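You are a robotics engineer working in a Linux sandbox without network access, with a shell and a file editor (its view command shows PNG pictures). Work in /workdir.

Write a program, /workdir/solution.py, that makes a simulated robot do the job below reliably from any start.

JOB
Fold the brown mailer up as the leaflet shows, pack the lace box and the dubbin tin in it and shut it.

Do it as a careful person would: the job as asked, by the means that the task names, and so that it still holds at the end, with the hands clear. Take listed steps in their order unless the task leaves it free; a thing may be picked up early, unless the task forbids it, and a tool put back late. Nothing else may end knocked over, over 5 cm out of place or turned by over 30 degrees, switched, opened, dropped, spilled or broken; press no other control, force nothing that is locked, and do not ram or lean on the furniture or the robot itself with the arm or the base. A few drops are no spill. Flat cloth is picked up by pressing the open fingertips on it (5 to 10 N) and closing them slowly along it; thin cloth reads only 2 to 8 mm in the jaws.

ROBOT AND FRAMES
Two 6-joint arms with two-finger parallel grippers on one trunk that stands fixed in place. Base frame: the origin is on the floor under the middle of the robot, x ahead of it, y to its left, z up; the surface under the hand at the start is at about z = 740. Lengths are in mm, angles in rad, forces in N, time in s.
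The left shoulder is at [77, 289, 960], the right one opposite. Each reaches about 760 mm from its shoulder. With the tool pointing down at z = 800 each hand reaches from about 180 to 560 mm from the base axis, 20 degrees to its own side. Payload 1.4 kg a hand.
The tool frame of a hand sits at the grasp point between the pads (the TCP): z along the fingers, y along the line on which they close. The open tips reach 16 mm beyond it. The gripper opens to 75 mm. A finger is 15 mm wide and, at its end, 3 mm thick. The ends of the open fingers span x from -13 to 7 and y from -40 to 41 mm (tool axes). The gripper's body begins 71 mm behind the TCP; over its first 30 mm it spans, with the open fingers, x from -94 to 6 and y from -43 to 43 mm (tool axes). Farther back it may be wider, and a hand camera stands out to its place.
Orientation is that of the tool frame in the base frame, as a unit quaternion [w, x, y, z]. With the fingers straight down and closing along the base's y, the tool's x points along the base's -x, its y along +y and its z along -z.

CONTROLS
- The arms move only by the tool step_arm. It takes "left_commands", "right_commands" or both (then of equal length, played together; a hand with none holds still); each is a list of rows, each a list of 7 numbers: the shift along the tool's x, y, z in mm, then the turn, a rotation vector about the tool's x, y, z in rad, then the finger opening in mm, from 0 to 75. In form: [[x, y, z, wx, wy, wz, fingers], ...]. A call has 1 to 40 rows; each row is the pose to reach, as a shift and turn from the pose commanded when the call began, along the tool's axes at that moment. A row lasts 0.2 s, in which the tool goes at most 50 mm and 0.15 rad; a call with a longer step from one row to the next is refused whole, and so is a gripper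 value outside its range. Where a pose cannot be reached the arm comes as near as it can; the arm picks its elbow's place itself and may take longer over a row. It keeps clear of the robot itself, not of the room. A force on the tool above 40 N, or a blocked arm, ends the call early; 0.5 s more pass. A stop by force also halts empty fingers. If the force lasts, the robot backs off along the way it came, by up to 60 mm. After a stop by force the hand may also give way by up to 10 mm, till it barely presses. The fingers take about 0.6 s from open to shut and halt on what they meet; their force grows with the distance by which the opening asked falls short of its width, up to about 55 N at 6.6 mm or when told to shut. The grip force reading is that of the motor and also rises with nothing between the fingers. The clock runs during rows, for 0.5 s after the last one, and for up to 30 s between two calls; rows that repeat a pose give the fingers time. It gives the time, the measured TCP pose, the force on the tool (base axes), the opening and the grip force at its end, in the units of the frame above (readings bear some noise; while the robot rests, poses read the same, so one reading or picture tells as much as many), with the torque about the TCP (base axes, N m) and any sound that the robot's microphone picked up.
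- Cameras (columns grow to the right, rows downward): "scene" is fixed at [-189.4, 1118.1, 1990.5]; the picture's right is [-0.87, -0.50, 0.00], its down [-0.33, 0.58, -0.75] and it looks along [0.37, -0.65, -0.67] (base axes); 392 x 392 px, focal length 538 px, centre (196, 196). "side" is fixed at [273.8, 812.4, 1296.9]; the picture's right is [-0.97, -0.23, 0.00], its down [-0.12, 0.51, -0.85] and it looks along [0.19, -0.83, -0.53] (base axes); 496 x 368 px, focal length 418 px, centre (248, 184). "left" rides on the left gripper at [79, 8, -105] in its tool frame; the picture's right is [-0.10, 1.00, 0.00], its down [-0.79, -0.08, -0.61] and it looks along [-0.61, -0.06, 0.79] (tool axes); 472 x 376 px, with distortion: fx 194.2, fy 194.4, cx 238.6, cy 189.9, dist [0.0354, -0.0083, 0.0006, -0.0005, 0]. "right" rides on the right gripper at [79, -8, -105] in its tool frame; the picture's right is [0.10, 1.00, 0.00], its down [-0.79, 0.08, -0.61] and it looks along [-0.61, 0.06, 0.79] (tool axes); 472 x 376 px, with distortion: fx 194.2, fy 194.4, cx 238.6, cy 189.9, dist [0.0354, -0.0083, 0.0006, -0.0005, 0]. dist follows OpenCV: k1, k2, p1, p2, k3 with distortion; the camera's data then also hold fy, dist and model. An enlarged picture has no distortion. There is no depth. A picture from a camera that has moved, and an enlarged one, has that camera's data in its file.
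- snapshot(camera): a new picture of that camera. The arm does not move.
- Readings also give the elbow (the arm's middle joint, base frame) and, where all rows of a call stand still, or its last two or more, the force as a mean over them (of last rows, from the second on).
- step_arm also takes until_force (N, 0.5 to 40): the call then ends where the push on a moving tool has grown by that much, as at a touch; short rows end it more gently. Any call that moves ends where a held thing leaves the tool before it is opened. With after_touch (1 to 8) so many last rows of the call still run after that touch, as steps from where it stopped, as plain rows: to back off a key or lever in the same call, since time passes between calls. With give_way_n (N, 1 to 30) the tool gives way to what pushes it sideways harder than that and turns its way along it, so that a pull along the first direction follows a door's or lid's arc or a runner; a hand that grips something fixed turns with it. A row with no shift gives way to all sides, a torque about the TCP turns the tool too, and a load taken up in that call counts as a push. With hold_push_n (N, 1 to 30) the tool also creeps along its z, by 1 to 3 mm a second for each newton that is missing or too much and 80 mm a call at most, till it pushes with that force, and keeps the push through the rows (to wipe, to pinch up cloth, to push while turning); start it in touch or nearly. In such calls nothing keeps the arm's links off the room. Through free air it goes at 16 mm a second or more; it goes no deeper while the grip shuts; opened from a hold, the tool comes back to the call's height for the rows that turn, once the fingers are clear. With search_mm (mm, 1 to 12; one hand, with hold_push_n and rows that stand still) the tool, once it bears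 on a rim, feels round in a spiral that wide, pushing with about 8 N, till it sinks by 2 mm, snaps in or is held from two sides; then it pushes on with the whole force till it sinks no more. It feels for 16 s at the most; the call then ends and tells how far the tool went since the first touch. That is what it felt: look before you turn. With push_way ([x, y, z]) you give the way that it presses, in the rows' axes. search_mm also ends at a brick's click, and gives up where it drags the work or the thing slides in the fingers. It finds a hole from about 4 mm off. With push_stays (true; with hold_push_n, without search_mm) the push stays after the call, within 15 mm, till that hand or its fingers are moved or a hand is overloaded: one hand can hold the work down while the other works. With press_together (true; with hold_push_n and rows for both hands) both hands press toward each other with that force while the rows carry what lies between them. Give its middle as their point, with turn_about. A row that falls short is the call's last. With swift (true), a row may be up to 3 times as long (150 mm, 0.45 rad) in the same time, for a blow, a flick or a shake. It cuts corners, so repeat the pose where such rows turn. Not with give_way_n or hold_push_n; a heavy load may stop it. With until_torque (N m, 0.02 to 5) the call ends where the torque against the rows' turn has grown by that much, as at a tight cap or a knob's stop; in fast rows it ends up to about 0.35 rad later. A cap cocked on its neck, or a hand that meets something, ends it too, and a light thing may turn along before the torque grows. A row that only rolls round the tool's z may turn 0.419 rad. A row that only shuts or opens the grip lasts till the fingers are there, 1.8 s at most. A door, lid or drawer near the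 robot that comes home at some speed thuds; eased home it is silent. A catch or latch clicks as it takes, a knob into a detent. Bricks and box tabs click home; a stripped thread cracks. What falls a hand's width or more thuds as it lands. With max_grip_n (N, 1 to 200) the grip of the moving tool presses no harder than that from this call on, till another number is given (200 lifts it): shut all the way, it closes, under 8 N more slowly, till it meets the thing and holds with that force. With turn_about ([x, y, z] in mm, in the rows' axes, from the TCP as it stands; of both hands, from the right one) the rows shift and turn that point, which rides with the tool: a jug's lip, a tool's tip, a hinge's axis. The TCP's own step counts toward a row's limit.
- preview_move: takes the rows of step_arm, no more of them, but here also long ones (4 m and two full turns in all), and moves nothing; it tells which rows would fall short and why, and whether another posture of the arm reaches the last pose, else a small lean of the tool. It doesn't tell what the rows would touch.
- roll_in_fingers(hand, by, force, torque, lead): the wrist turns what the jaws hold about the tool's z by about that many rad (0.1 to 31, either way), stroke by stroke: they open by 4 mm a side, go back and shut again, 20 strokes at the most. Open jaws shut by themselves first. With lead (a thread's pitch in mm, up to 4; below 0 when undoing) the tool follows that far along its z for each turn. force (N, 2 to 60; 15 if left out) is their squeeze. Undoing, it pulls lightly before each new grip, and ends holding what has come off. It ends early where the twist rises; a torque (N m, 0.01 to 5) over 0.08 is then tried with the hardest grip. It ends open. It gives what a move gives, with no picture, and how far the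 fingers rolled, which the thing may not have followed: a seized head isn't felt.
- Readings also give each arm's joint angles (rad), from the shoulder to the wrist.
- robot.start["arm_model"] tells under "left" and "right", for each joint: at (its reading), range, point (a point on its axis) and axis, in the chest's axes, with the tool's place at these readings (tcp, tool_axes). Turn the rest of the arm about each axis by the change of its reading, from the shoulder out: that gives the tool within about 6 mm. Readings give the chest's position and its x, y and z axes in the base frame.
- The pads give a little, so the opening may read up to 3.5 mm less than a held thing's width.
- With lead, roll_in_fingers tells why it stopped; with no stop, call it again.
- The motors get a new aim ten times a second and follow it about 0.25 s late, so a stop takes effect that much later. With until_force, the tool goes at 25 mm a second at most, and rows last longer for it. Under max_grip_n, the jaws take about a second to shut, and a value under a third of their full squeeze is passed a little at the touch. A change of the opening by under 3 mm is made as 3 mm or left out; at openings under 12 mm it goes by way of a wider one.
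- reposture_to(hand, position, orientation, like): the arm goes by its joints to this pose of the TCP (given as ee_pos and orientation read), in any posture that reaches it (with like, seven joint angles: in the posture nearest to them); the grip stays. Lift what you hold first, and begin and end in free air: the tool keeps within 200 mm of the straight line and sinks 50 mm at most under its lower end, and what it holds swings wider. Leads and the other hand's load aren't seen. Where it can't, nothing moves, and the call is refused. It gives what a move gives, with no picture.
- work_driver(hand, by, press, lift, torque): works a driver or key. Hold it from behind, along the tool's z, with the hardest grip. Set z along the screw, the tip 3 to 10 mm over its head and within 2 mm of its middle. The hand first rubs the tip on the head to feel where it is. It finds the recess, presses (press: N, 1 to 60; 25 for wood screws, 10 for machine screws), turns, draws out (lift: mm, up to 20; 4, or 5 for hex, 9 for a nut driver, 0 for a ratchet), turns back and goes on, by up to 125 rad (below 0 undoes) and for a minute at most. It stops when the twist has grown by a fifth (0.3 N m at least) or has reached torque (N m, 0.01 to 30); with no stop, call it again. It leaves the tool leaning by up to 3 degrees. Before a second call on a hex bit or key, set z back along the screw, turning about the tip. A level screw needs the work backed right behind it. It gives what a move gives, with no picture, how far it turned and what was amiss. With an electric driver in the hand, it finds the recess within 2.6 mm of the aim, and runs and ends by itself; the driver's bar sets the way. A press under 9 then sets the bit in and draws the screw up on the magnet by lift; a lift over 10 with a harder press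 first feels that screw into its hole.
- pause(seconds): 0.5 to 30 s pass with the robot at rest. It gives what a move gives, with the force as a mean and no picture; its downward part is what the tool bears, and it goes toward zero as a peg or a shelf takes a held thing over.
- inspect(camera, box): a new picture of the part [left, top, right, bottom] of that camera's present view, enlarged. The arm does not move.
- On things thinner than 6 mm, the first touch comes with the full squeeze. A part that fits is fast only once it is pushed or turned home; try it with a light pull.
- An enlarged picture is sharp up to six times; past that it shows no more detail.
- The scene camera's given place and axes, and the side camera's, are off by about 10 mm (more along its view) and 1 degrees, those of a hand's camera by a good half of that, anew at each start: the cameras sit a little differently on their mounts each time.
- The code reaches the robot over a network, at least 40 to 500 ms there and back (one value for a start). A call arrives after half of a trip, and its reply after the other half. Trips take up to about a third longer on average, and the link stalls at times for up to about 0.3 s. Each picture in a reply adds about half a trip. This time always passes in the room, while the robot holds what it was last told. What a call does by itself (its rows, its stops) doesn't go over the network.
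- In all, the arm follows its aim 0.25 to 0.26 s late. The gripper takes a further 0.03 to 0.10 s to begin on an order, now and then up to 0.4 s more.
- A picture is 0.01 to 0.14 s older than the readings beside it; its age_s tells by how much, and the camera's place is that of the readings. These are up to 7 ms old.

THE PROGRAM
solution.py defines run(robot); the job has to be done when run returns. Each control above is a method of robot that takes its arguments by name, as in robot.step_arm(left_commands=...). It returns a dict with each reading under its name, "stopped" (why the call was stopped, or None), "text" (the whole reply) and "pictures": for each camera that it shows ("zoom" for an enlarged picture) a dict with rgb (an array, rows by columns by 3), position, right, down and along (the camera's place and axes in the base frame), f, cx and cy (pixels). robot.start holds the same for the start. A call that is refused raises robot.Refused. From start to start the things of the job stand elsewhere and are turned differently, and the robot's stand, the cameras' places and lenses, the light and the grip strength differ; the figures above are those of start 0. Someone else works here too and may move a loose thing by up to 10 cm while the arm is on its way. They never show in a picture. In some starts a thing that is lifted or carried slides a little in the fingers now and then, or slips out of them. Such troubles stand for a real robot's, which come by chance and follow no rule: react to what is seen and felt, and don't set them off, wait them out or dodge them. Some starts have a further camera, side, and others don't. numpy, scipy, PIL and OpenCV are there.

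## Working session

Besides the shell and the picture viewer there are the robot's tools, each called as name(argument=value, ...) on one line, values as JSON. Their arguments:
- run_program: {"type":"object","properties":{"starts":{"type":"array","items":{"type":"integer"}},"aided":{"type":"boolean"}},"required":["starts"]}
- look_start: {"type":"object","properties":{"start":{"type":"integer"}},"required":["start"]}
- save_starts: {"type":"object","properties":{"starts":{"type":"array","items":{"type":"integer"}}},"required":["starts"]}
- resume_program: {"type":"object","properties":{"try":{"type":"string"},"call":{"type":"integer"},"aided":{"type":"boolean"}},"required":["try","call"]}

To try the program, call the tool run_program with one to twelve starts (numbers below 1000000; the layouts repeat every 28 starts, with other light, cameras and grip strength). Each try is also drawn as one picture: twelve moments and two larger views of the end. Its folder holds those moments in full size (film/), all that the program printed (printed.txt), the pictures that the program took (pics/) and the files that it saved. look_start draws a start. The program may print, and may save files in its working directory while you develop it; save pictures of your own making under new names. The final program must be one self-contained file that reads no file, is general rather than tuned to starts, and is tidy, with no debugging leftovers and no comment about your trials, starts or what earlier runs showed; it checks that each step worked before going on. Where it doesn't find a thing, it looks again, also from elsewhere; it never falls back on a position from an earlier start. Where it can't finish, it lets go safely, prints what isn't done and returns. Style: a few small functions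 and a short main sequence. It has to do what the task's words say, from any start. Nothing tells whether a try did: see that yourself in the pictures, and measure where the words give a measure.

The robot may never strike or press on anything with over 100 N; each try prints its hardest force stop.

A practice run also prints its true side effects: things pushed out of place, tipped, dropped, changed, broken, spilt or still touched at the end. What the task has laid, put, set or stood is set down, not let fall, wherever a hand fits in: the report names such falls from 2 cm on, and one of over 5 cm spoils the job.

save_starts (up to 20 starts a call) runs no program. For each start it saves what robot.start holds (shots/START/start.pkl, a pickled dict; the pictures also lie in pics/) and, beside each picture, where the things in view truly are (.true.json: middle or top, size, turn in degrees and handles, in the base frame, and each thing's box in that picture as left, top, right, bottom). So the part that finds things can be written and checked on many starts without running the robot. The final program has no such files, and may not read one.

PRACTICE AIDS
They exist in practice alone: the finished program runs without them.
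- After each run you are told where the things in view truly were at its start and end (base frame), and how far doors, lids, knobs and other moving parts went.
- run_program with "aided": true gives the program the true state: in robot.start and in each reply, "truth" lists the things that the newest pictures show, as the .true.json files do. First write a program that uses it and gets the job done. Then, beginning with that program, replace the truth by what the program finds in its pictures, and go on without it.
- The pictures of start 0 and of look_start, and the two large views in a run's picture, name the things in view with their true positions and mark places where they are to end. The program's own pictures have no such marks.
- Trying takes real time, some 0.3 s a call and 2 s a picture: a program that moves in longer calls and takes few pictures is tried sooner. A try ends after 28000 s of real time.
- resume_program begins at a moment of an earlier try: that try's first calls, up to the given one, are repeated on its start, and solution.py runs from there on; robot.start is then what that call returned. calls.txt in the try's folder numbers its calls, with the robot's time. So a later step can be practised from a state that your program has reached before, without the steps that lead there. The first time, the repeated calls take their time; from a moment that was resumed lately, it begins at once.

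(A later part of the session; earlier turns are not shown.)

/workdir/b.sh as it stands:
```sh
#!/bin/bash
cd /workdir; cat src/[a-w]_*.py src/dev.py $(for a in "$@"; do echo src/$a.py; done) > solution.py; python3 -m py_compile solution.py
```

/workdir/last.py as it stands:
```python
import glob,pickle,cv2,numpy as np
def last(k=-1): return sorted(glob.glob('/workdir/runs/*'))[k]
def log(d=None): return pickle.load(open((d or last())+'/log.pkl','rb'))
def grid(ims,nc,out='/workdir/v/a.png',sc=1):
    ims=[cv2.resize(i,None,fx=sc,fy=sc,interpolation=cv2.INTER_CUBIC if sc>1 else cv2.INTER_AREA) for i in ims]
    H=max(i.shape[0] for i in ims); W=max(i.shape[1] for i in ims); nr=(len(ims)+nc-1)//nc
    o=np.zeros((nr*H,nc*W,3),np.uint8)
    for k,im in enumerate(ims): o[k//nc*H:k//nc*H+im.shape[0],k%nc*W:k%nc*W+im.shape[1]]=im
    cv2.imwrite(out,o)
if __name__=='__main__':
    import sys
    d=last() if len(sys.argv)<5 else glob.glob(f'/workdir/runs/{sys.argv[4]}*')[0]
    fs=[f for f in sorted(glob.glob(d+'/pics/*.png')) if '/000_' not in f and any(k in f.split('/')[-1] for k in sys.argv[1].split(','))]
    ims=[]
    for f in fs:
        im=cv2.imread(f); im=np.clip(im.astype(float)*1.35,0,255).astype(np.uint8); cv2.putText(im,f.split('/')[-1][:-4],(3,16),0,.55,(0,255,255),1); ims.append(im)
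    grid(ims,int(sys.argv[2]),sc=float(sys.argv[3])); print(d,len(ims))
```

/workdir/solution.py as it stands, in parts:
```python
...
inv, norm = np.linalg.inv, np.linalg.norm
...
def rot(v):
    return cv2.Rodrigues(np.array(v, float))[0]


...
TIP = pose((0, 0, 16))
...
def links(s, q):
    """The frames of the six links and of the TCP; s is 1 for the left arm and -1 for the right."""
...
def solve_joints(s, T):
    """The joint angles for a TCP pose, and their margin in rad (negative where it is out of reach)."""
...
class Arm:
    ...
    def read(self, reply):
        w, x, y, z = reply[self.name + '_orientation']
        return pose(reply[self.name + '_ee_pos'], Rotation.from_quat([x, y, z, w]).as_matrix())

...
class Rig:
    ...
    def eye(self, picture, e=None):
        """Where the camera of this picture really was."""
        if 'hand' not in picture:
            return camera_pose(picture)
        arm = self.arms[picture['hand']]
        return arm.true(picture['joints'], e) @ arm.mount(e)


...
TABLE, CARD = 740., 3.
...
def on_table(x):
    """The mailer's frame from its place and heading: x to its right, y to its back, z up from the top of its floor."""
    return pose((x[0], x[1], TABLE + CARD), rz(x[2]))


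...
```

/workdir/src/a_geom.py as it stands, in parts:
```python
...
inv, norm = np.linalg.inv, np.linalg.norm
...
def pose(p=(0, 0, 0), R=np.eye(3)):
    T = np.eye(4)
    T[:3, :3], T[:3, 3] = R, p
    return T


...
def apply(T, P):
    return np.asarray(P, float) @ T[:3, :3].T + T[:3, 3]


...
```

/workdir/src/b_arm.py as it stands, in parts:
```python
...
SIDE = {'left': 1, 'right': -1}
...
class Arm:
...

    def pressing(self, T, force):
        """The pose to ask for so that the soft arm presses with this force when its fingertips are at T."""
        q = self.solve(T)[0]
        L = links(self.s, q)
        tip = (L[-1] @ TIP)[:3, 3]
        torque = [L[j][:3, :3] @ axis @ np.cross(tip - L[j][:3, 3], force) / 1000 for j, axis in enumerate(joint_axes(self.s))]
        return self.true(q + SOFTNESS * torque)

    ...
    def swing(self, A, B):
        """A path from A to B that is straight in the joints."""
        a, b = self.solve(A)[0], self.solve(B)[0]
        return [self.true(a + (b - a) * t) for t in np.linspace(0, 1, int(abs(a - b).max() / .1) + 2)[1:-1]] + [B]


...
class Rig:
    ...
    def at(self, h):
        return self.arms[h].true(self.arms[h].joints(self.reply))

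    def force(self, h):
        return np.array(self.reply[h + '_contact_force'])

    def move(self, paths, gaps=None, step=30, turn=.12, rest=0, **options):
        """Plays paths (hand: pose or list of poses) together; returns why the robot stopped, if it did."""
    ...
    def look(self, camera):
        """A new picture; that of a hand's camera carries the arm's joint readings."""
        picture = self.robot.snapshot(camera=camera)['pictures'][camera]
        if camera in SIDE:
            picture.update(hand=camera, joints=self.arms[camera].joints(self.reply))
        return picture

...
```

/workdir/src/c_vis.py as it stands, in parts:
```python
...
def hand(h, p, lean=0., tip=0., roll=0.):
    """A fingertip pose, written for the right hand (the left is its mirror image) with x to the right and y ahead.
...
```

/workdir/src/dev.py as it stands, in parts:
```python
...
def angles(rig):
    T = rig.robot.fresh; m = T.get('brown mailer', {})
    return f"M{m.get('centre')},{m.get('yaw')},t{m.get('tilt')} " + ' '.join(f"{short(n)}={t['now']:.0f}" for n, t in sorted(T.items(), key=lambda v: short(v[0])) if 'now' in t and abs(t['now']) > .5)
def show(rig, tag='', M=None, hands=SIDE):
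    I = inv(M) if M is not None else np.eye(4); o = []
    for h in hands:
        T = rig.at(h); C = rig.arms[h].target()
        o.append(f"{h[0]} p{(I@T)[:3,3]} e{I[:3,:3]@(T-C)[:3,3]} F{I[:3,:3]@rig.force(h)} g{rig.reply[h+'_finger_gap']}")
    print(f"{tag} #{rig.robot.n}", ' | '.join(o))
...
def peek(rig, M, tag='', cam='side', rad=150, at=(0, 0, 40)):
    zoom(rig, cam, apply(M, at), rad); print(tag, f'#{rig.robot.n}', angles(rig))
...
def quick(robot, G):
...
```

run_program(starts=[0], aided=true)

```text
start 0: the program ran to its end; ended at 112 s after 45 calls; force stops 0; side effects: mailer is still touched; mailer front is still touched; picture: runs/015_start0/film.png
truly, at the start (base frame, mm): brown mailer middle [411.0, -49.0, 741.0], turned -98.0 degrees; lace box middle [647.0, -268.0, 748.0], turned -96.0 degrees; brown mailer inside top [415.0, -50.0, 743.0], turned -98.0 degrees; dubbin tin middle [428.0, 370.0, 749.0], turned 167.0 degrees; brown mailer left front ear middle [340.0, 84.0, 741.0], turned to -0.0 degrees (shut 90.0, open 0.0); brown mailer left wall top middle [435.0, 114.0, 741.0], turned to 0.0 degrees (shut 90.0, open 0.0); brown mailer left outer wall middle [430.0, 80.0, 741.0], turned to -0.0 degrees (shut 90.0, open 0.0); brown mailer left inner wall middle [440.0, 148.0, 741.0], turned to 0.0 degrees (shut 90.0, open 0.0); brown mailer front wall middle [322.0, -36.0, 741.0], turned to 0.0 degrees (shut 90.0, open 0.0); brown mailer left back ear middle [517.0, 58.0, 741.0], turned to 0.0 degrees (shut 90.0, open 0.0); brown mailer back wall middle [501.0, -62.0, 741.0], turned to -0.0 degrees (shut 90.0, open 0.0); brown mailer right front ear middle [305.0, -156.0, 741.0], turned to -0.0 degrees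 (shut 90.0, open 0.0); brown mailer right inner wall middle [382.0, -246.0, 741.0], turned to 0.0 degrees (shut 90.0, open 0.0); brown mailer left lid wing middle [605.0, 34.0, 741.0], turned to 0.0 degrees (shut 90.0, open 0.0); brown mailer right outer wall middle [392.0, -178.0, 741.0], turned to -0.0 degrees (shut 90.0, open 0.0); brown mailer right wall top middle [387.0, -212.0, 741.0], turned to 0.0 degrees (shut 90.0, open 0.0)
truly, at the end (base frame, mm): brown mailer middle [412.0, -48.0, 741.0], turned -98.0 degrees; lace box middle [647.0, -268.0, 748.0], turned -96.0 degrees; brown mailer inside top [416.0, -49.0, 743.0], turned -98.0 degrees; dubbin tin middle [428.0, 370.0, 749.0], turned 167.0 degrees; brown mailer front wall middle [323.0, -35.0, 741.0], turned to -0.0 degrees (shut 90.0, open 0.0); brown mailer back wall middle [502.0, -61.0, 741.0], turned to 0.0 degrees (shut 90.0, open 0.0); brown mailer left front ear middle [341.0, 85.0, 742.0], turned to 0.0 degrees (shut 90.0, open 0.0); brown mailer left back ear middle [518.0, 59.0, 742.0], turned to 0.0 degrees (shut 90.0, open 0.0); brown mailer right back ear middle [483.0, -181.0, 742.0], turned to 0.0 degrees (shut 90.0, open 0.0); brown mailer lid middle [590.0, -74.0, 741.0], turned to -0.0 degrees (shut 90.0, open 0.0); brown mailer left outer wall middle [431.0, 81.0, 742.0], turned to 0.0 degrees (shut 90.0, open 0.0); brown mailer right outer wall middle [393.0, -177.0, 742.0], turned to 0.0 degrees (shut 90.0, open 0.0); brown mailer right front ear middle [306.0, -155.0, 742.0], turned to 0.0 degrees (shut 90.0, open 0.0); brown mailer left wall top middle [436.0, 115.0, 742.0], turned to -0.0 degrees (shut 90.0, open 0.0); brown mailer left lid wing middle [606.0, 35.0, 742.0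], turned to 0.0 degrees (shut 90.0, open 0.0); brown mailer right wall top middle [388.0, -211.0, 742.0], turned to -0.0 degrees (shut 90.0, open 0.0)
truly, parts that move: brown mailer left front ear turns from 90 (shut) to 0 (open) degrees: -0 at the start, -0 to -0 on the way, 0 at the end; brown mailer left wall top turns from 90 (shut) to 0 (open) degrees: 0 at the start, 0 to 0 on the way, -0 at the end; brown mailer left outer wall turns from 90 (shut) to 0 (open) degrees: -0 at the start, -0 to -0 on the way, 0 at the end; brown mailer left inner wall turns from 90 (shut) to 0 (open) degrees: 0 at the start, 0 to 0 on the way, -0 at the end; brown mailer front wall turns from 90 (shut) to 0 (open) degrees: 0 at the start, 0 to 7.3 on the way, -0 at the end; brown mailer left back ear turns from 90 (shut) to 0 (open) degrees: 0 at the start, 0 to 0 on the way, 0 at the end; brown mailer back wall turns from 90 (shut) to 0 (open) degrees: -0 at the start, -0 to -0 on the way, 0 at the end; brown mailer right front ear turns from 90 (shut) to 0 (open) degrees: -0 at the start, -0 to -0 on the way, 0 at the end
[  0.  -37.1  -5.2]
down M[411.0, -49.0, 741.0],-98.0,t0  [ -25.2 -131.    -0.3] [ 0.4 -1.4  8.6]
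push M[411.0, -49.0, 741.0],-98.0,t0  [ -26.5 -120.7   -0.6] [-0.5 -6.2  8.7]
15 M[411.0, -49.0, 742.0],-98.0,t0 fw=7 [ -26.2 -116.5    8.9] [-0.8 -6.2 -2.3]
30 M[411.0, -49.0, 741.0],-98.0,t0  [-17.7 -90.2  24.5] [-0.8 -0.3 -0.7]
45 M[411.0, -49.0, 741.0],-98.0,t0  [-23.6 -95.   37. ] [ 1.2  1.5 -1. ]
lean M[411.0, -49.0, 741.0],-98.0,t0  [ -27.2 -101.8   36.1] [ 1.   1.4 -0.2]
in M[411.0, -49.0, 741.0],-98.0,t0  [-25.3 -93.5  30.3] [-0.7 -1.   1. ]
top60 M[411.0, -49.0, 741.0],-98.0,t0  [-25.6 -83.8  38.4] [ 0.3 -0.9 -0.6]
back M[411.0, -49.0, 741.0],-98.0,t0  [ -25.3 -107.9    5.5] [-1.  -0.   1.5]
top90 M[411.0, -49.0, 741.0],-98.0,t0  [-24.2 -59.2  48.4] [-0.9 -0.8  0.7]
back M[411.0, -49.0, 741.0],-98.0,t0  [ -26.  -108.4    5.6] [ 0.5 -1.   0.1]
top110 M[411.0, -49.0, 741.0],-98.0,t0  [-25.4 -41.6  44.9] [-1.2 -0.8 -0.2]
back M[411.0, -49.0, 741.0],-98.0,t0  [ -24.3 -108.9    6.2] [-1.2 -0.8  0.5]
top125 M[411.0, -49.0, 741.0],-98.0,t0  [-25.8 -31.3  38.6] [-1.  -1.1  0.5]
back M[411.0, -49.0, 741.0],-98.0,t0  [ -24.5 -108.7    5.6] [ 0.1 -0.4  2.7]
top140 M[411.0, -48.0, 741.0],-98.0,t0  [-29.7 -24.9  32.6] [ -0.8 -10.8   8.2]
back M[411.0, -48.0, 741.0],-98.0,t0  [ -25.5 -108.1    6.3] [ 0.7 -1.2  0.3]
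top155 M[412.0, -48.0, 741.0],-98.0,t0  [-32.9 -20.1  27.4] [ -1.8 -24.   17.8]
back M[412.0, -48.0, 741.0],-98.0,t0  [ -24.5 -108.1    6.5] [1.7 0.6 1.3]
wait M[412.0, -48.0, 741.0],-98.0,t0  [ -24.5 -108.1    6.5] [1.7 0.6 1.3]
 #45 M[412.0, -48.0, 741.0],-98.0,t0
```

```bash
cd /workdir
cat > src/x4.py <<'EOF'
def main(robot, G):
    rig, M = quick(robot, G); h, o = 'left', 'right'
    def H(h, p, a, F=(0, 0, 0), c=(0, 0, 0)): return rig.arms[h].pressing(M @ hand(h, p, *a) @ pose(-np.array(c)), M[:3, :3] @ (np.array(F) * [-SIDE[h], 1, 1]))
    p, b = (15, 5, .5), (40, 0, 70)
    rig.move({o: [H(o, (*p[:2], 20), b), H(o, p, b, (0, 0, -1))]}, rest=1); rig.move({o: H(o, p, b, (0, 0, -22))}, step=3, rest=1)
    def rep(tag):
        rig.look(h); T = inv(M) @ rig.at(h); print(tag, angles(rig), apply(T, c), M[:3, :3].T @ rig.force(h))
    y0, L, x, z0, c, F = -59, 62.7, 25, -3, (0, 37.5, 0), 14
    def arc(d, r, F, a): b = np.radians(d); return H(h, (x, y0 - r * np.cos(b), z0 + r * np.sin(b)), a, (0, F * np.cos(b), 0 - F * np.sin(b)), c)
    a = (0, 7, -90)
    print(apply(hand(h, (0, 0, 0), *a), c))
    rig.move({h: rig.arms[h].swing(rig.at(h), H(h, (x, y0 - L - 8, 60), a, c=c))}, {h: 75})
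    rig.move({h: H(h, (x, y0 - L - 6, 8), a, c=c)}, rest=1); rep('hover')
    rig.move({h: H(h, (x, y0 - L - 6, z0), a, (0, 0, -8), c)}, step=4, rest=2); rep('down')
    z0 = apply(inv(M) @ rig.at(h), c)[2]
    rig.move({h: [H(h, (x, y0 - L, z0), a, (0, 4, -2), c), H(h, (x, y0 - L, z0), a, (0, F, -3), c)]}, step=3, rest=1); rep('push')
    rig.move({h: [arc(d, L, F, a) for d in (2, 5, 10, 15)]}, step=1); rep(15)
    if abs(rig.force(h)[:2]).max() < 2.5: return
    rig.move({h: [arc(d, L, F, a) for d in (20, 25, 30)]}, step=2); rep(30)
    if abs(rig.force(h)[:2]).max() < 2.5: return
    rig.move({h: [arc(d, L, F, (0, d - 22, -90)) for d in (35, 40, 45)]}, step=2); rep(45)
    a = (0, 40, -90)
    rig.move({h: [arc(45, L, F, a)]}, step=2); rep('lean')
    rig.move({h: [arc(45, 48, 0, a)]}, step=2); rep('in')
    for top in (60, 90, 110, 125, 140, 155):
        rig.move({h: [arc(d, 50, 0, a) for d in np.arange(40, top + 1, 5)]}, step=10, rest=1); rep(f'top{top}')
        rig.move({h: [arc(d, 50, 0, a) for d in np.arange(top, 9, -5)]}, step=10); rep('back')
    robot.pause(seconds=20); rep('wait'); peek(rig, M)
EOF
./b.sh x4
```

```text
(no output)
```

run_program(starts=[0], aided=true)

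```text
start 0: the program ran to its end; ended at 11 s after 3 calls; force stops 0; side effects: mailer is still touched; picture: runs/016_start0/film.png
truly, at the start (base frame, mm): brown mailer middle [411.0, -49.0, 741.0], turned -98.0 degrees; lace box middle [647.0, -268.0, 748.0], turned -96.0 degrees; brown mailer inside top [415.0, -50.0, 743.0], turned -98.0 degrees; dubbin tin middle [428.0, 370.0, 749.0], turned 167.0 degrees; brown mailer left front ear middle [340.0, 84.0, 741.0], turned to -0.0 degrees (shut 90.0, open 0.0); brown mailer left wall top middle [435.0, 114.0, 741.0], turned to 0.0 degrees (shut 90.0, open 0.0); brown mailer left outer wall middle [430.0, 80.0, 741.0], turned to -0.0 degrees (shut 90.0, open 0.0); brown mailer left inner wall middle [440.0, 148.0, 741.0], turned to 0.0 degrees (shut 90.0, open 0.0); brown mailer front wall middle [322.0, -36.0, 741.0], turned to 0.0 degrees (shut 90.0, open 0.0); brown mailer left back ear middle [517.0, 58.0, 741.0], turned to 0.0 degrees (shut 90.0, open 0.0); brown mailer back wall middle [501.0, -62.0, 741.0], turned to -0.0 degrees (shut 90.0, open 0.0); brown mailer right front ear middle [305.0, -156.0, 741.0], turned to -0.0 degrees (shut 90.0, open 0.0); brown mailer right inner wall middle [382.0, -246.0, 741.0], turned to 0.0 degrees (shut 90.0, open 0.0); brown mailer left lid wing middle [605.0, 34.0, 741.0], turned to 0.0 degrees (shut 90.0, open 0.0); brown mailer right outer wall middle [392.0, -178.0, 741.0], turned to -0.0 degrees (shut 90.0, open 0.0); brown mailer right wall top middle [387.0, -212.0, 741.0], turned to 0.0 degrees (shut 90.0, open 0.0)
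truly, at the end (base frame, mm): brown mailer middle [412.0, -47.0, 741.0], turned -98.0 degrees; lace box middle [647.0, -268.0, 748.0], turned -96.0 degrees; brown mailer inside top [416.0, -47.0, 743.0], turned -98.0 degrees; dubbin tin middle [428.0, 370.0, 749.0], turned 167.0 degrees; brown mailer back wall middle [502.0, -60.0, 742.0], turned to 0.0 degrees (shut 90.0, open 0.0); brown mailer front wall middle [323.0, -34.0, 742.0], turned to 0.0 degrees (shut 90.0, open 0.0); brown mailer right outer wall middle [393.0, -176.0, 742.0], turned to 0.0 degrees (shut 90.0, open 0.0); brown mailer right back ear middle [482.0, -180.0, 742.0], turned to 0.0 degrees (shut 90.0, open 0.0); brown mailer right front ear middle [306.0, -154.0, 742.0], turned to 0.0 degrees (shut 90.0, open 0.0); brown mailer right wall top middle [388.0, -210.0, 742.0], turned to -0.0 degrees (shut 90.0, open 0.0); brown mailer left wall top middle [436.0, 116.0, 742.0], turned to -0.0 degrees (shut 90.0, open 0.0); brown mailer left outer wall middle [431.0, 82.0, 742.0], turned to 0.0 degrees (shut 90.0, open 0.0); brown mailer left inner wall middle [441.0, 150.0, 742.0], turned to -0.0 degrees (shut 90.0, open 0.0); brown mailer left front ear middle [341.0, 86.0, 742.0], turned to 0.0 degrees (shut 90.0, open 0.0); brown mailer right inner wall middle [383.0, -244.0, 742.0], turned to -0.0 degrees (shut 90.0, open 0.0); brown mailer left back ear middle [518.0, 60.0, 742.0], turned to 0.0 degrees (shut 90.0, open 0.0)
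truly, parts that move: brown mailer left front ear turns from 90 (shut) to 0 (open) degrees: -0 at the start, -0 to -0 on the way, 0 at the end; brown mailer left wall top turns from 90 (shut) to 0 (open) degrees: 0 at the start, 0 to 0 on the way, -0 at the end; brown mailer left outer wall turns from 90 (shut) to 0 (open) degrees: -0 at the start, -0 to -0 on the way, 0 at the end; brown mailer left inner wall turns from 90 (shut) to 0 (open) degrees: 0 at the start, 0 to 0 on the way, -0 at the end; brown mailer front wall turns from 90 (shut) to 0 (open) degrees: 0 at the start, 0 to 0 on the way, 0 at the end; brown mailer left back ear turns from 90 (shut) to 0 (open) degrees: 0 at the start, 0 to 0 on the way, 0 at the end; brown mailer back wall turns from 90 (shut) to 0 (open) degrees: -0 at the start, -0 to -0 on the way, 0 at the end; brown mailer right front ear turns from 90 (shut) to 0 (open) degrees: -0 at the start, -0 to -0 on the way, 0 at the end
[ -0.  -37.2  -4.6]
raceback (most recent call last):
  File "solution.py", line 445, in run
    try: main(Spy(robot), G)
         ~~~~^^^^^^^^^^^^^^^
  File "solution.py", line 489, in main
    rig.move({h: rig.arms[h].swing(rig.at(h), H(h, (x, y0 - L - 8, 60), a, c=c))}, {h: 75})
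    ~~~~~~~~^^^^^^^^^^^^^^^^^^^^^^^^^^^^^^^^^^^^^^^^^^^^^^^^^^^^^^^^^^^^^^^^^^^^^^^^^^^^^^^
  File "solution.py", line 209, in move
    rows[h] = [arm.aim(T) for T in path] or [arm.command]
               ~~~~~~~^^^
  File "solution.py", line 160, in aim
    raise Failed(f'the {self.name} hand cannot reach {np.round(T[:3, 3])} {np.round(q, 2)}')
<run_path>.Failed: the left hand cannot reach [327.   0. 812.] [0.8 0.5 1.9 0.7 1.6 2.1]
```

```bash
cd /workdir
cat > src/d_card.py <<'EOF'
# ---------------------------------------------------------------- the mailer's panels

def panels():
    """Each panel's parent, a point of its crease, its way outward and its outline, all on the flat blank."""
    def whole(half):
        return half + [(-x, y) for x, y in half[::-1]]

    out = {'floor': (None, (0, 0), (0, 1), whole([(98, -59), (98, 59)])),
           'front': ('floor', (0, -59), (0, -1), whole([(10.5, -121.7), (95, -121.7), (95, -59)])),
           'back': ('floor', (0, 59), (0, 1), whole([(95, 59), (95, 122)])),
           'lid': ('back', (0, 122), (0, 1), whole([(87.5, 122), (87.5, 236.4)])),
           'tuck': ('lid', (0, 236.4), (0, 1), whole([(82, 236.4), (82, 275), (76, 289), (63, 293.5)]))}
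    ear = [(95, 62), (146, 62), (150, 66), (150, 103.5), (125, 118), (95, 120)]
    for h, s in SIDE.items():
        for name, parent, shape in (
                ('outer', 'floor', [(98.3, -60.3), (161.3, -60.3), (161.3, 60.3), (98.3, 60.3)]),
                ('top', h + ' outer', [(161.3, -56.8), (168.1, -56.8), (168.1, 56.8), (161.3, 56.8)]),
                ('inner', h + ' top', [(168.1, -56.5), (229, -53.8), (229, 53.8), (168.1, 56.5)]),
                ('front ear', 'front', [(x, -y) for x, y in ear[::-1]]), ('back ear', 'back', ear),
                ('wing', 'lid', [(87.3, 123), (101, 128.5), (113, 137.5), (128, 153.5), (141, 173), (141, 212), (87.3, 229)])):
            out[f'{h} {name}'] = (parent, (-s * shape[0][0], 0), (-s, 0), [(-s * x, y) for x, y in shape])
    return out


PANELS = panels()


def folded(name, angles):
    """The move that takes a panel from the flat blank to its place at these crease angles."""
    parent, point, way, _ = PANELS[name]
    if parent is None:
        return np.eye(4)
    crease = pose((*point, -CARD / 2))
    turn = rot(np.radians(angles.get(name, 0.)) * np.array([way[1], -way[0], 0]))
    return folded(parent, angles) @ crease @ pose(R=turn) @ inv(crease)


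EOF
cat > clear.py <<'EOF'
"""Offline clearance model (dev only). Exec'd after solution.py's definitions."""
from scipy.spatial import cKDTree
def _box(lo, hi, st=8):
    g = np.stack(np.meshgrid(*[np.linspace(a, b, max(2, int((b - a) / st) + 1)) for a, b in zip(lo, hi)]), -1).reshape(-1, 3)
    return g[((g == lo) | (g == hi)).any(1)]
def _cyl(a, b, r, st=10):
    a, b = np.array(a, float), np.array(b, float); d = (b - a) / norm(b - a); u = np.cross(d, [.3, .5, .81]); u /= norm(u); v = np.cross(d, u)
    th = np.linspace(0, 2 * np.pi, max(6, int(6.3 * r / st)), endpoint=False); ring = np.outer(np.cos(th), u) + np.outer(np.sin(th), v)
    return np.vstack([a + (b - a) * t + r * ring for t in np.linspace(0, 1, int(norm(b - a) / st) + 2)] + [e + r * .5 * ring for e in (a, b)])
def _finger():
    P = []
    for z in np.r_[0:12:2, 12:86:4]:
        t = np.interp(z, [0, 27, 68, 85], [2.6, 7, 24, 5]); x0 = np.interp(z, [0, 3, 50, 75], [-4, -8, -49, -94])
        for x in np.linspace(x0, 6 if z else 4, max(3, int((6 - x0) / 5))): P += [(x, 0, -z), (x, t, -z)]
    return np.array(P)
FING = _finger()
BODY = np.vstack([_box((-94, -43, -105), (6, 43, -85)), _cyl((-44, 0, -105), (-44, 0, -213), 30), _box((-92, -20, -150), (-70, 20, -108))])
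CAM = np.vstack([_cyl((-16, 0, -138), (80, 0, -135), 6), _cyl((76, 0, -118), (104, 0, -152), 17)])
def cloud(s, q, gap):
    L = links(s, q); T = L[-1] @ TIP
    f = FING + [0, gap / 2, 0]
    return dict(finger=apply(T, np.vstack([f, f * [1, -1, 1]])), body=apply(T, BODY), cam=apply(T, CAM + [0, 8 * s, 0]),
        wrist=np.vstack([apply(L[3], _cyl((-70, 0, 74), (35, 0, 74), 32)), apply(L[3], _cyl((0, -45, 0), (0, 45, 0), 33)), _cyl(L[2][:3, 3], L[3][:3, 3], 28, 16)]))
TIPMASK = np.tile(FING[:, 2] > -13, 2)
def panel_dist(name, angles, P):
    Q = apply(inv(folded(name, angles)), P); poly = np.array(PANELS[name][3], float)
    a, b = poly, np.roll(poly, -1, 0); d = b - a; w = Q[:, None, :2] - a
    t = np.clip((w * d).sum(2) / (d * d).sum(1), 0, 1); e = norm(w - t[..., None] * d, axis=2).min(1)
    cr = d[:, 0] * w[..., 1] - d[:, 1] * w[..., 0]; inside = (cr >= -1e-6).all(1) | (cr <= 1e-6).all(1)
    return np.hypot(np.where(inside, 0, e), Q[:, 2] + 1.5) - 1.5
def clearances(qs, gaps, M, angles):
    C = {h: cloud(SIDE[h], qs[h], gaps[h]) for h in SIDE}; out = {}
    t = {k: cKDTree(v) for k, v in C['right'].items()}
    for a, P in C['left'].items():
        for b in t: out[f'L{a}-R{b}'] = t[b].query(P, distance_upper_bound=60)[0].min()
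    for h in SIDE:
        c = dict(C[h]); c['finger'] = c['finger'][~TIPMASK]
        for a, P in c.items():
            out[f'{h[0]}{a}-table'] = P[:, 2].min() - 740 + (5 if a == 'finger' else 0)
            if a != 'finger': out[f'{h[0]}{a}-platform'] = np.hypot(np.maximum(P[:, 0] - 135, 0), np.maximum(P[:, 2] - 905, 0)).min()
            if M is None: continue
            Q = apply(inv(M), P); Q = Q[Q[:, 2] < 260]
            if len(Q):
                for n in PANELS:
                    if abs(folded(n, angles) - np.eye(4)).max() > 1e-3: out[f'{h[0]}{a}-{n}'] = panel_dist(n, angles, Q).min()
    return out
def draw(qs, gaps, M, angles, file='/workdir/v/d.png'):
    im = np.full((420, 1260, 3), 255, np.uint8); I = inv(M)
    views = [lambda P: np.c_[210 + .7 * P[:, 0], 230 - .7 * P[:, 1]], lambda P: np.c_[630 + .7 * P[:, 0], 360 - .7 * P[:, 2]], lambda P: np.c_[1050 + .7 * P[:, 1], 360 - .7 * P[:, 2]]]
    for v in views:
        for h, col in (('left', (200, 0, 0)), ('right', (0, 0, 200))):
            for P in cloud(SIDE[h], qs[h], gaps[h]).values():
                for u in v(apply(I, P)).astype(int):
                    if 0 <= u[0] < 1260 and 0 <= u[1] < 420: im[u[1], u[0]] = col
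        for n in PANELS: cv2.polylines(im, [v(apply(folded(n, angles), np.c_[PANELS[n][3], np.zeros(len(PANELS[n][3]))])).astype(np.int32)], True, (0, 130, 0), 1)
    cv2.imwrite(file, im)
EOF
cat > kit.py <<'EOF'
import glob
for f in sorted(glob.glob('/workdir/src/[a-w]_*.py')): exec(compile(open(f).read(), f, 'exec'))
exec(open('/workdir/clear.py').read())
np.set_printoptions(precision=1, suppress=True, linewidth=200)
def Q(h, T): return solve_joints(SIDE[h], T @ inv(TIP))
def test(tag, M, angles, pic=False, lim=25, **hands):
    qs, gaps, mg = {}, {}, []
    for h in SIDE:
        p, a, gap, *c = hands.get(h, ((300, -50, 150), (10,), 0))
        qs[h], m = Q(h, M @ hand(h, p, *a) @ pose(-np.array(c[0] if c else (0, 0, 0)))); gaps[h] = gap
        if h in hands: mg.append(f'{h[0]}{m:.2f}' + ('' if m > .1 else str(qs[h])))
    d = clearances(qs, gaps, M, angles)
    print(tag, *mg, ' '.join(f'{k}={v:.0f}' for k, v in sorted(d.items(), key=lambda kv: kv[1])[:6] if v < lim))
    if pic: draw(qs, gaps, M, angles)
EOF
cat > t1.py <<'EOF'
from kit import *
for xc in (340, 400):
    M = on_table([xc, 0, -90]); print(xc)
    for hold in (((-15, 0, 0), (45, 0, 0), 0), ((-10, 0, 0), (45, 0, 40), 0)):
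      for d, r, tip, gap in ((0, 63, 7, 75), (45, 63, 22, 75), (45, 50, 35, 30), (135, 50, 35, 30)):
        b = np.radians(d)
        test(f'front {d}', M, {'front': d}, left=((45, -59 - r * np.cos(b), -3 + r * np.sin(b)), (0, tip, 90), gap, (0, -gap / 2, 0)), right=hold, pic=d == 135)
EOF
python3 t1.py
```

```text
340
front 0 l1.03 r0.88 Lbody-Rcam=12 rfinger-table=16 lfinger-table=20 Lfinger-Rcam=22
front 45 l0.96 r0.88 lfinger-front=13 rfinger-table=16
front 45 l0.83 r0.88 lwrist-platform=0 lfinger-front=1 lbody-platform=4 rfinger-table=16
front 135 l0.91 r0.88 rbody-front=7 rfinger-front=7 rbody-right front ear=10 Lfinger-Rcam=12 lfinger-front=13 Lfinger-Rbody=14
front 0 l1.03 r0.90 Lfinger-Rbody=4 rfinger-table=14 Lfinger-Rfinger=18 lfinger-table=20 Lbody-Rbody=21
front 45 l0.96 r0.90 rcam-right front ear=13 lfinger-front=13 rfinger-table=14 rcam-front=23
front 45 l0.83 r0.90 lwrist-platform=0 lfinger-front=1 lbody-platform=4 rcam-right front ear=13 rfinger-table=14 rcam-front=23
front 135 l0.91 r0.90 rfinger-front=-0 Lfinger-Rbody=10 rcam-right front ear=13 lfinger-front=13 rfinger-table=14 rbody-front=16
400
front 0 l1.00 r0.85 Lbody-Rcam=12 rfinger-table=16 lfinger-table=20 Lfinger-Rcam=22
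front 45 l1.08 r0.85 lfinger-front=13 rfinger-table=16
front 45 l0.90 r0.85 lfinger-front=1 rfinger-table=16
front 135 l1.05 r0.85 rbody-front=7 rfinger-front=7 rbody-right front ear=10 Lfinger-Rcam=12 lfinger-front=13 Lfinger-Rbody=14
front 0 l1.00 r0.86 Lfinger-Rbody=4 rfinger-table=14 Lfinger-Rfinger=18 lfinger-table=20 Lbody-Rbody=21
front 45 l1.08 r0.86 rcam-right front ear=13 lfinger-front=13 rfinger-table=14 rcam-front=23
front 45 l0.90 r0.86 lfinger-front=1 rcam-right front ear=13 rfinger-table=14 rcam-front=23
front 135 l1.05 r0.86 rfinger-front=-0 Lfinger-Rbody=10 rcam-right front ear=13 lfinger-front=13 rfinger-table=14 rbody-front=16
```

View /workdir/v/d.png

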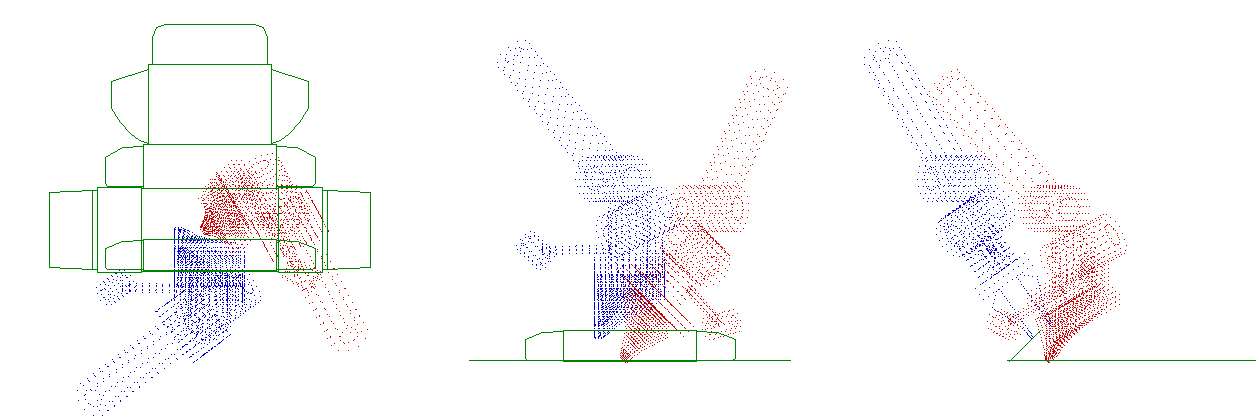

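```bash
cd /workdir && cat > t1.py <<'EOF'
from kit import *
for M in (on_table([411, -49, -98]), on_table([370, 0, -90])):
    for hold in (((-20, 15, 0), (42, 0, 0), 0), ):
      for d, r, tip, gap in ((0, 63, 7, 75), (45, 63, 22, 75), (45, 50, 30, 75), (45, 50, 30, 30), (135, 50, 30, 30), (155, 50, 30, 30)):
        b = np.radians(d)
        test(f'front {d}', M, {'front': d}, left=((60, -59 - r * np.cos(b), -3 + r * np.sin(b)), (20, tip, 90), gap, (0, -gap / 2, 0)), right=hold, pic=d == 135)
EOF
python3 t1.py
cat > src/x4.py <<'EOF'
def main(robot, G):
    rig, M = quick(robot, G); h, o = 'left', 'right'
    def H(h, p, a, F=(0, 0, 0), c=(0, 0, 0)): return rig.arms[h].pressing(M @ hand(h, p, *a) @ pose(-np.array(c)), M[:3, :3] @ (np.array(F) * [-SIDE[h], 1, 1]))
    p, b = (-20, 15, .5), (42, 0, 0)
    rig.move({o: [H(o, (*p[:2], 20), b), H(o, p, b, (0, 0, -1))]}, rest=1); rig.move({o: H(o, p, b, (0, 0, -22))}, step=3, rest=1)
    def rep(tag):
        rig.look(h); T = inv(M) @ rig.at(h); print(tag, angles(rig), apply(T, c), M[:3, :3].T @ rig.force(h))
    y0, L, x, z0, c, F = -59, 62.7, 60, -3, (0, -37.5, 0), 14
    def arc(d, r, F, a): b = np.radians(d); return H(h, (x, y0 - r * np.cos(b), z0 + r * np.sin(b)), a, (0, F * np.cos(b), 0 - F * np.sin(b)), c)
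    a = (20, 7, 90)
    rig.move({h: rig.arms[h].swing(rig.at(h), H(h, (x, y0 - L - 8, 60), a, c=c))}, {h: 75})
    rig.move({h: H(h, (x, y0 - L - 6, 8), a, c=c)}, rest=1); rep('hover')
    rig.move({h: H(h, (x, y0 - L - 6, z0), a, (0, 0, -6), c)}, step=4, rest=2); rep('down')
    z0 = apply(inv(M) @ rig.at(h), c)[2]
    rig.move({h: [H(h, (x, y0 - L, z0), a, (0, 4, -2), c), H(h, (x, y0 - L, z0), a, (0, F, -3), c)]}, step=3, rest=1); rep('push')
    rig.move({h: [arc(d, L, F, a) for d in (2, 5, 10, 15)]}, step=1); rep(15)
    if abs(rig.force(h)[:2]).max() < 2.5: return
    rig.move({h: [arc(d, L, F, a) for d in (20, 25, 30)]}, step=2); rep(30)
    if abs(rig.force(h)[:2]).max() < 2.5: return
    rig.move({h: [arc(d, L, F, (20, d - 22, 90)) for d in (35, 40, 45)]}, step=2); rep(45)
    a = (20, 30, 90)
    rig.move({h: [arc(45, L, F, a)]}, step=2); rep('lean')
    rig.move({h: [arc(45, 48, 0, a)]}, step=2); rep('in')
    c = (0, -15, 0); rig.move({h: [arc(45, 48, 0, a)]}, {h: 30}, step=8, rest=2); rep('narrow')
    for top in (60, 90, 110, 125, 140, 155):
        rig.move({h: [arc(d, 50, 0, a) for d in np.arange(40, top + 1, 5)]}, step=10, rest=1); rep(f'top{top}')
        rig.move({h: [arc(d, 50, 0, a) for d in np.arange(top, top * .55 - 12, -5)]}, step=10); rep('back')
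    robot.pause(seconds=20); rep('wait'); peek(rig, M)
EOF
./b.sh x4
```

```text
front 0 l1.01 r0.90 rfinger-table=16 lfinger-table=17
front 45 l0.86 r0.90 lfinger-front=10 rfinger-table=16
front 45 l0.76 r0.90 lfinger-front=1 rfinger-table=16 lfinger-left front ear=21
front 45 l0.68 r0.90 lfinger-front=1 rfinger-table=16 lfinger-left front ear=21
front 135 l0.93 r0.90 lfinger-front=10 rfinger-table=16 rfinger-front=22 rbody-front=22
front 155 l0.96 r0.90 lfinger-front=10 rfinger-front=10 rbody-front=13 rfinger-table=16 lfinger-left front ear=25
front 0 l0.71 r0.91 rfinger-table=16 lfinger-table=17
front 45 l0.61 r0.91 lfinger-front=10 rfinger-table=16
front 45 l0.53 r0.91 lfinger-front=1 rfinger-table=16 lfinger-left front ear=21
front 45 l0.47 r0.91 lfinger-front=1 rfinger-table=16 lfinger-left front ear=21 lwrist-platform=25
front 135 l0.65 r0.91 lfinger-front=10 rfinger-table=16 rfinger-front=22 rbody-front=22
front 155 l0.67 r0.91 lfinger-front=10 rfinger-front=10 rbody-front=13 rfinger-table=16 lfinger-left front ear=25
```

run_program(starts=[0], aided=true)

```text
start 0: the program ran to its end; ended at 30 s after 12 calls; force stops 0; side effects: mailer is still touched; picture: runs/017_start0/film.png
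truly, at the start (base frame, mm): brown mailer middle [411.0, -49.0, 741.0], turned -98.0 degrees; lace box middle [647.0, -268.0, 748.0], turned -96.0 degrees; brown mailer inside top [415.0, -50.0, 743.0], turned -98.0 degrees; dubbin tin middle [428.0, 370.0, 749.0], turned 167.0 degrees; brown mailer left front ear middle [340.0, 84.0, 741.0], turned to -0.0 degrees (shut 90.0, open 0.0); brown mailer left wall top middle [435.0, 114.0, 741.0], turned to 0.0 degrees (shut 90.0, open 0.0); brown mailer left outer wall middle [430.0, 80.0, 741.0], turned to -0.0 degrees (shut 90.0, open 0.0); brown mailer left inner wall middle [440.0, 148.0, 741.0], turned to 0.0 degrees (shut 90.0, open 0.0); brown mailer front wall middle [322.0, -36.0, 741.0], turned to 0.0 degrees (shut 90.0, open 0.0); brown mailer left back ear middle [517.0, 58.0, 741.0], turned to 0.0 degrees (shut 90.0, open 0.0); brown mailer back wall middle [501.0, -62.0, 741.0], turned to -0.0 degrees (shut 90.0, open 0.0); brown mailer right front ear middle [305.0, -156.0, 741.0], turned to -0.0 degrees (shut 90.0, open 0.0); brown mailer right inner wall middle [382.0, -246.0, 741.0], turned to 0.0 degrees (shut 90.0, open 0.0); brown mailer left lid wing middle [605.0, 34.0, 741.0], turned to 0.0 degrees (shut 90.0, open 0.0); brown mailer right outer wall middle [392.0, -178.0, 741.0], turned to -0.0 degrees (shut 90.0, open 0.0); brown mailer right wall top middle [387.0, -212.0, 741.0], turned to 0.0 degrees (shut 90.0, open 0.0)
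truly, at the end (base frame, mm): brown mailer middle [415.0, -47.0, 741.0], turned -99.0 degrees; lace box middle [647.0, -268.0, 748.0], turned -96.0 degrees; brown mailer inside top [419.0, -48.0, 743.0], turned -99.0 degrees; dubbin tin middle [428.0, 370.0, 749.0], turned 167.0 degrees; brown mailer back wall middle [504.0, -62.0, 742.0], turned to 0.0 degrees (shut 90.0, open 0.0); brown mailer front wall middle [326.0, -32.0, 742.0], turned to 0.5 degrees (shut 90.0, open 0.0); brown mailer left front ear middle [347.0, 87.0, 742.0], turned to 0.0 degrees (shut 90.0, open 0.0); brown mailer left outer wall middle [436.0, 81.0, 742.0], turned to 0.1 degrees (shut 90.0, open 0.0); brown mailer left wall top middle [442.0, 116.0, 742.0], turned to -0.0 degrees (shut 90.0, open 0.0); brown mailer right outer wall middle [394.0, -175.0, 742.0], turned to 0.1 degrees (shut 90.0, open 0.0); brown mailer left back ear middle [523.0, 58.0, 742.0], turned to 0.1 degrees (shut 90.0, open 0.0); brown mailer right back ear middle [483.0, -181.0, 742.0], turned to 0.1 degrees (shut 90.0, open 0.0); brown mailer left inner wall middle [448.0, 149.0, 742.0], turned to -0.0 degrees (shut 90.0, open 0.0); brown mailer right front ear middle [307.0, -152.0, 742.0], turned to 0.0 degrees (shut 90.0, open 0.0); brown mailer lid middle [592.0, -76.0, 742.0], turned to -0.0 degrees (shut 90.0, open 0.0); brown mailer right wall top middle [388.0, -210.0, 742.0], turned to 0.0 degrees (shut 90.0, open 0.0)
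truly, parts that move: brown mailer left front ear turns from 90 (shut) to 0 (open) degrees: -0 at the start, -0 to -0 on the way, 0 at the end; brown mailer left wall top turns from 90 (shut) to 0 (open) degrees: 0 at the start, 0 to 0 on the way, -0 at the end; brown mailer left outer wall turns from 90 (shut) to 0 (open) degrees: -0 at the start, -0 to 0.1 on the way, 0.1 at the end; brown mailer left inner wall turns from 90 (shut) to 0 (open) degrees: 0 at the start, 0 to 0 on the way, -0 at the end; brown mailer front wall turns from 90 (shut) to 0 (open) degrees: 0 at the start, 0 to 0.5 on the way, 0.5 at the end; brown mailer left back ear turns from 90 (shut) to 0 (open) degrees: 0 at the start, 0 to 0.1 on the way, 0.1 at the end; brown mailer back wall turns from 90 (shut) to 0 (open) degrees: -0 at the start, -0 to -0 on the way, 0 at the end; brown mailer right front ear turns from 90 (shut) to 0 (open) degrees: -0 at the start, -0 to -0 on the way, 0 at the end
hover M[411.0, -46.0, 741.0],-98.0,t0  [ -59.6 -128.5    9.8] [ 0.8 -0.4  0. ]
down M[411.0, -46.0, 741.0],-98.0,t0  [ -63.  -133.6   -1. ] [-1.7 -1.1 19.5]
push M[412.0, -46.0, 741.0],-98.0,t0  [ -62.3 -116.2    0.8] [-1.  -9.9  4.8]
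15 M[415.0, -47.0, 741.0],-99.0,t0  [-51.6 -75.2  20.6] [ 0.9 -0.7 -1.2]
```

```bash
cd /workdir && ls runs/017_start0/pics runs/017_start0/film && python3 - <<'EOF'
import cv2,glob,numpy as np
from last import grid
fs=[f for f in sorted(glob.glob('runs/017_start0/pics/*left.png')) if '/000_' not in f]+[f for f in sorted(glob.glob('runs/015_start0/pics/*left.png')) if '/000_' not in f][:4]
ims=[np.clip(cv2.imread(f)[120:240,130:350]*1.4,0,255).astype(np.uint8) for f in fs]
grid(ims,4,sc=1.6)
EOF
```

```text
runs/017_start0/film:
00_0s.png
01_0s.png
02_7s.png
03_7s.png
04_7s.png
05_16s.png
06_16s.png
07_25s.png
08_25s.png
09_25s.png
10_30s.png
11_30s.png

runs/017_start0/pics:
000_left.json
000_left.png
000_right.json
000_right.png
000_scene.json
000_scene.png
000_side.json
000_side.png
008_left.json
008_left.png
010_left.json
010_left.png
013_left.json
013_left.png
015_left.json
015_left.png
```

View /workdir/v/a.png

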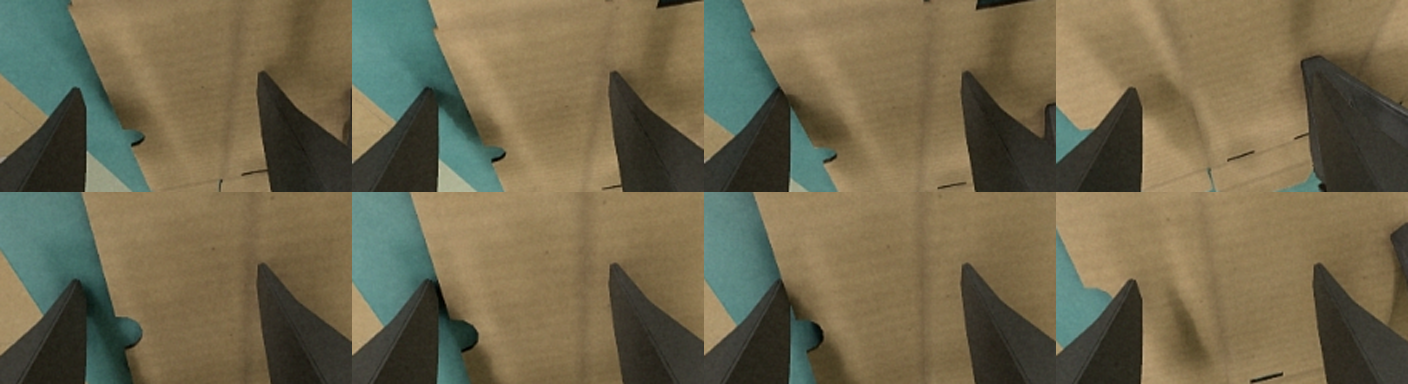

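```bash
cd /workdir && python3 - <<'EOF'
s=open('src/b_arm.py').read()
s=s.replace('''    def pressing(self, T, force):
        """The pose to ask for so that the soft arm presses with this force when its fingertips are at T."""''','''    def pressing(self, T, force, point=(0, 0, 0)):
        """The pose to ask for so that the soft arm, with its fingertips at T, presses with this force at a point of them."""''')
s=s.replace("tip = (L[-1] @ TIP)[:3, 3]","tip = apply(L[-1] @ TIP, point)")
open('src/b_arm.py','w').write(s)
EOF
cat > src/x4.py <<'EOF'
def main(robot, G):
    rig, M = quick(robot, G); h, o = 'left', 'right'
    def H(h, p, a, F=(0, 0, 0), c=(0, 0, 0)): return rig.arms[h].pressing(M @ hand(h, p, *a) @ pose(-np.array(c)), M[:3, :3] @ (np.array(F) * [-SIDE[h], 1, 1]), c)
    p, b = (-20, 0, .5), (50, 0, -20)
    rig.move({o: [H(o, (*p[:2], 20), b), H(o, p, b, (0, 0, -1))]}, rest=1); rig.move({o: H(o, p, b, (0, 0, -28))}, step=3, rest=1); show(rig, 'hold', M, [o])
    y0, L, x, c = -59, 62.7, 55, (0, -37.5, 0)
    def P(): return apply(inv(M) @ rig.at(h), c)
    def rep(tag):
        T = inv(M) @ rig.at(h); print(tag, P(), M[:3, :3].T @ rig.force(h), f'tip{np.degrees(np.arcsin(T[1,2])):.0f}', end=' | ')
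    def arc(d, r, F, a): b = np.radians(d); return H(h, (x, y0 - r * np.cos(b), z0 + r * np.sin(b)), a, (0, F * np.cos(b), 0 - F * np.sin(b)), c)
    rig.move({h: rig.arms[h].swing(rig.at(h), H(h, (x, y0 - L - 8, 60), (0, 7, 90), c=c))}, {h: 75})
    for a, F in (((-5, 5, 90), 18), ((0, 5, 90), 18), ((0, 10, 90), 18), ((5, 5, 90), 18), ((0, 5, 90), 26)):
        print('\n--', a, F)
        rig.move({h: [H(h, (x, y0 - L - 6, 40), a, c=c), H(h, (x, y0 - L - 6, 8), a, c=c)]})
        rig.move({h: H(h, (x, y0 - L - 6, -3), a, c=c)}, step=4, rest=1); rep('down')
        z0 = P()[2]
        rig.move({h: [H(h, (x, y0 - L, z0), a, (0, 4, -1), c), H(h, (x, y0 - L, z0), a, (0, F, -2), c)]}, step=3, rest=1); rep('push')
        for d in (5, 10, 16, 24, 32):
            rig.move({h: arc(d, L, F, a)}, step=1.5); rep(d)
            if abs(rig.force(h)[:2]).max() < 2.5: break
        rig.look(h); print(angles(rig))
        rig.move({h: [H(h, (x, y0 - L - 12, P()[2]), a, c=c), H(h, (x, y0 - L - 12, 50), a, c=c)]})
        rig.look(h); print(angles(rig))
        if d == 32: break
EOF
./b.sh x4; cat > t1.py <<'EOF'
from kit import *
for M in (on_table([411, -49, -98]),):
      for d, r, tip, gap in ((0, 63, 5, 75), (32, 63, 5, 75), (32, 20, 15, 75)):
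        b = np.radians(d)
        test(f'front {d}', M, {'front': d}, left=((55, -59 - r * np.cos(b), -3 + r * np.sin(b)), (0, tip, 90), gap, (0, -gap / 2, 0)), right=((-20, 0, 0), (50, 0, -20), 0))
EOF
python3 t1.py
```

```text
front 0 l0.91 r0.77 rbody-table=2 Lbody-Rcam=5 rfinger-table=9 lfinger-table=20 Lfinger-Rcam=22
front 32 l0.79 r0.77 rbody-table=2 rfinger-table=9 lfinger-front=13 Lbody-Rcam=15
front 32 l1.01 r0.77 rbody-table=2 lfinger-front=4 Lbody-Rcam=5 Lfinger-Rbody=9 rfinger-table=9 Lfinger-Rcam=15
```

```bash
cd /workdir && cat >> kit.py <<'EOF'
def worst(M, angles, hands, skip=()):
    qs, gaps, m = {}, {}, 99
    for h in SIDE:
        p, a, gap, *c = hands.get(h, ((300, -50, 150), (10,), 0))
        qs[h], mg = Q(h, M @ hand(h, p, *a) @ pose(-np.array(c[0] if c else (0, 0, 0)))); gaps[h] = gap
        if h in hands: m = min(m, mg * 100)
    d = clearances(qs, gaps, M, angles); d['reach'] = m
    for k in d:
        if 'finger-table' in k: d[k] *= 2
    return min((v, k) for k, v in d.items() if not any(s in k for s in skip))
def search(cases, x0, lo, hi, n=150, skip=(), seed=0, cap=30):
    """cases(x) -> list of (M, angles, hands)"""
    rng = np.random.default_rng(seed); lo, hi = np.array(lo, float), np.array(hi, float)
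    def f(x, bar=-1e9):
        w = (99, '')
        for c in cases(x):
            w = min(w, worst(*c, skip))
            if w[0] <= bar: break
        return w
    x = np.array(x0, float); b = f(x)
    for i in range(n):
        if b[0] >= cap: break
        y = np.clip(x + (hi - lo) * rng.normal(size=len(x)) * rng.choice([.05, .15, .4]) * (rng.random(len(x)) < .6), lo, hi); v = f(y, b[0])
        if v[0] > b[0]: x, b = y, v
    print(np.round(x), f'{b[0]:.0f}', b[1]); return x
EOF
cat > t1.py <<'EOF'
from kit import *
M = on_table([411, -49, -98])
def cases(x):
    for d, r, tip, gap in ((32, 20, 15, 75), (0, 63, 5, 75)):
        b = np.radians(d)
        yield M, {'front': d}, dict(left=((55, -59 - r * np.cos(b), -3 + r * np.sin(b)), (0, tip, 90), gap, (0, -gap / 2, 0)), right=((-25, x[0], 0), x[1:], 0))
for s in range(3): search(cases, (10, 42, 0, 0), (-10, 0, -30, -60), (25, 55, 30, 150), skip=['lfinger-front'], seed=s)
EOF
time python3 t1.py
```

```text
[25. 49. -7.  8.] 22 Lfinger-Rbody
[25. 51. -8. 11.] 22 rbody-table
[ 21.  35. -26.  37.] 30 Lfinger-Rbody
real	0m10.592s
user	0m9.966s
sys	0m0.062s
```

```bash
cd /workdir && sed -i 's/p, b = (-20, 0, .5), (50, 0, -20)/p, b = (-25, 18, .5), (35, -26, 37)/' src/x4.py && ./b.sh x4
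```

```text
(no output)
```

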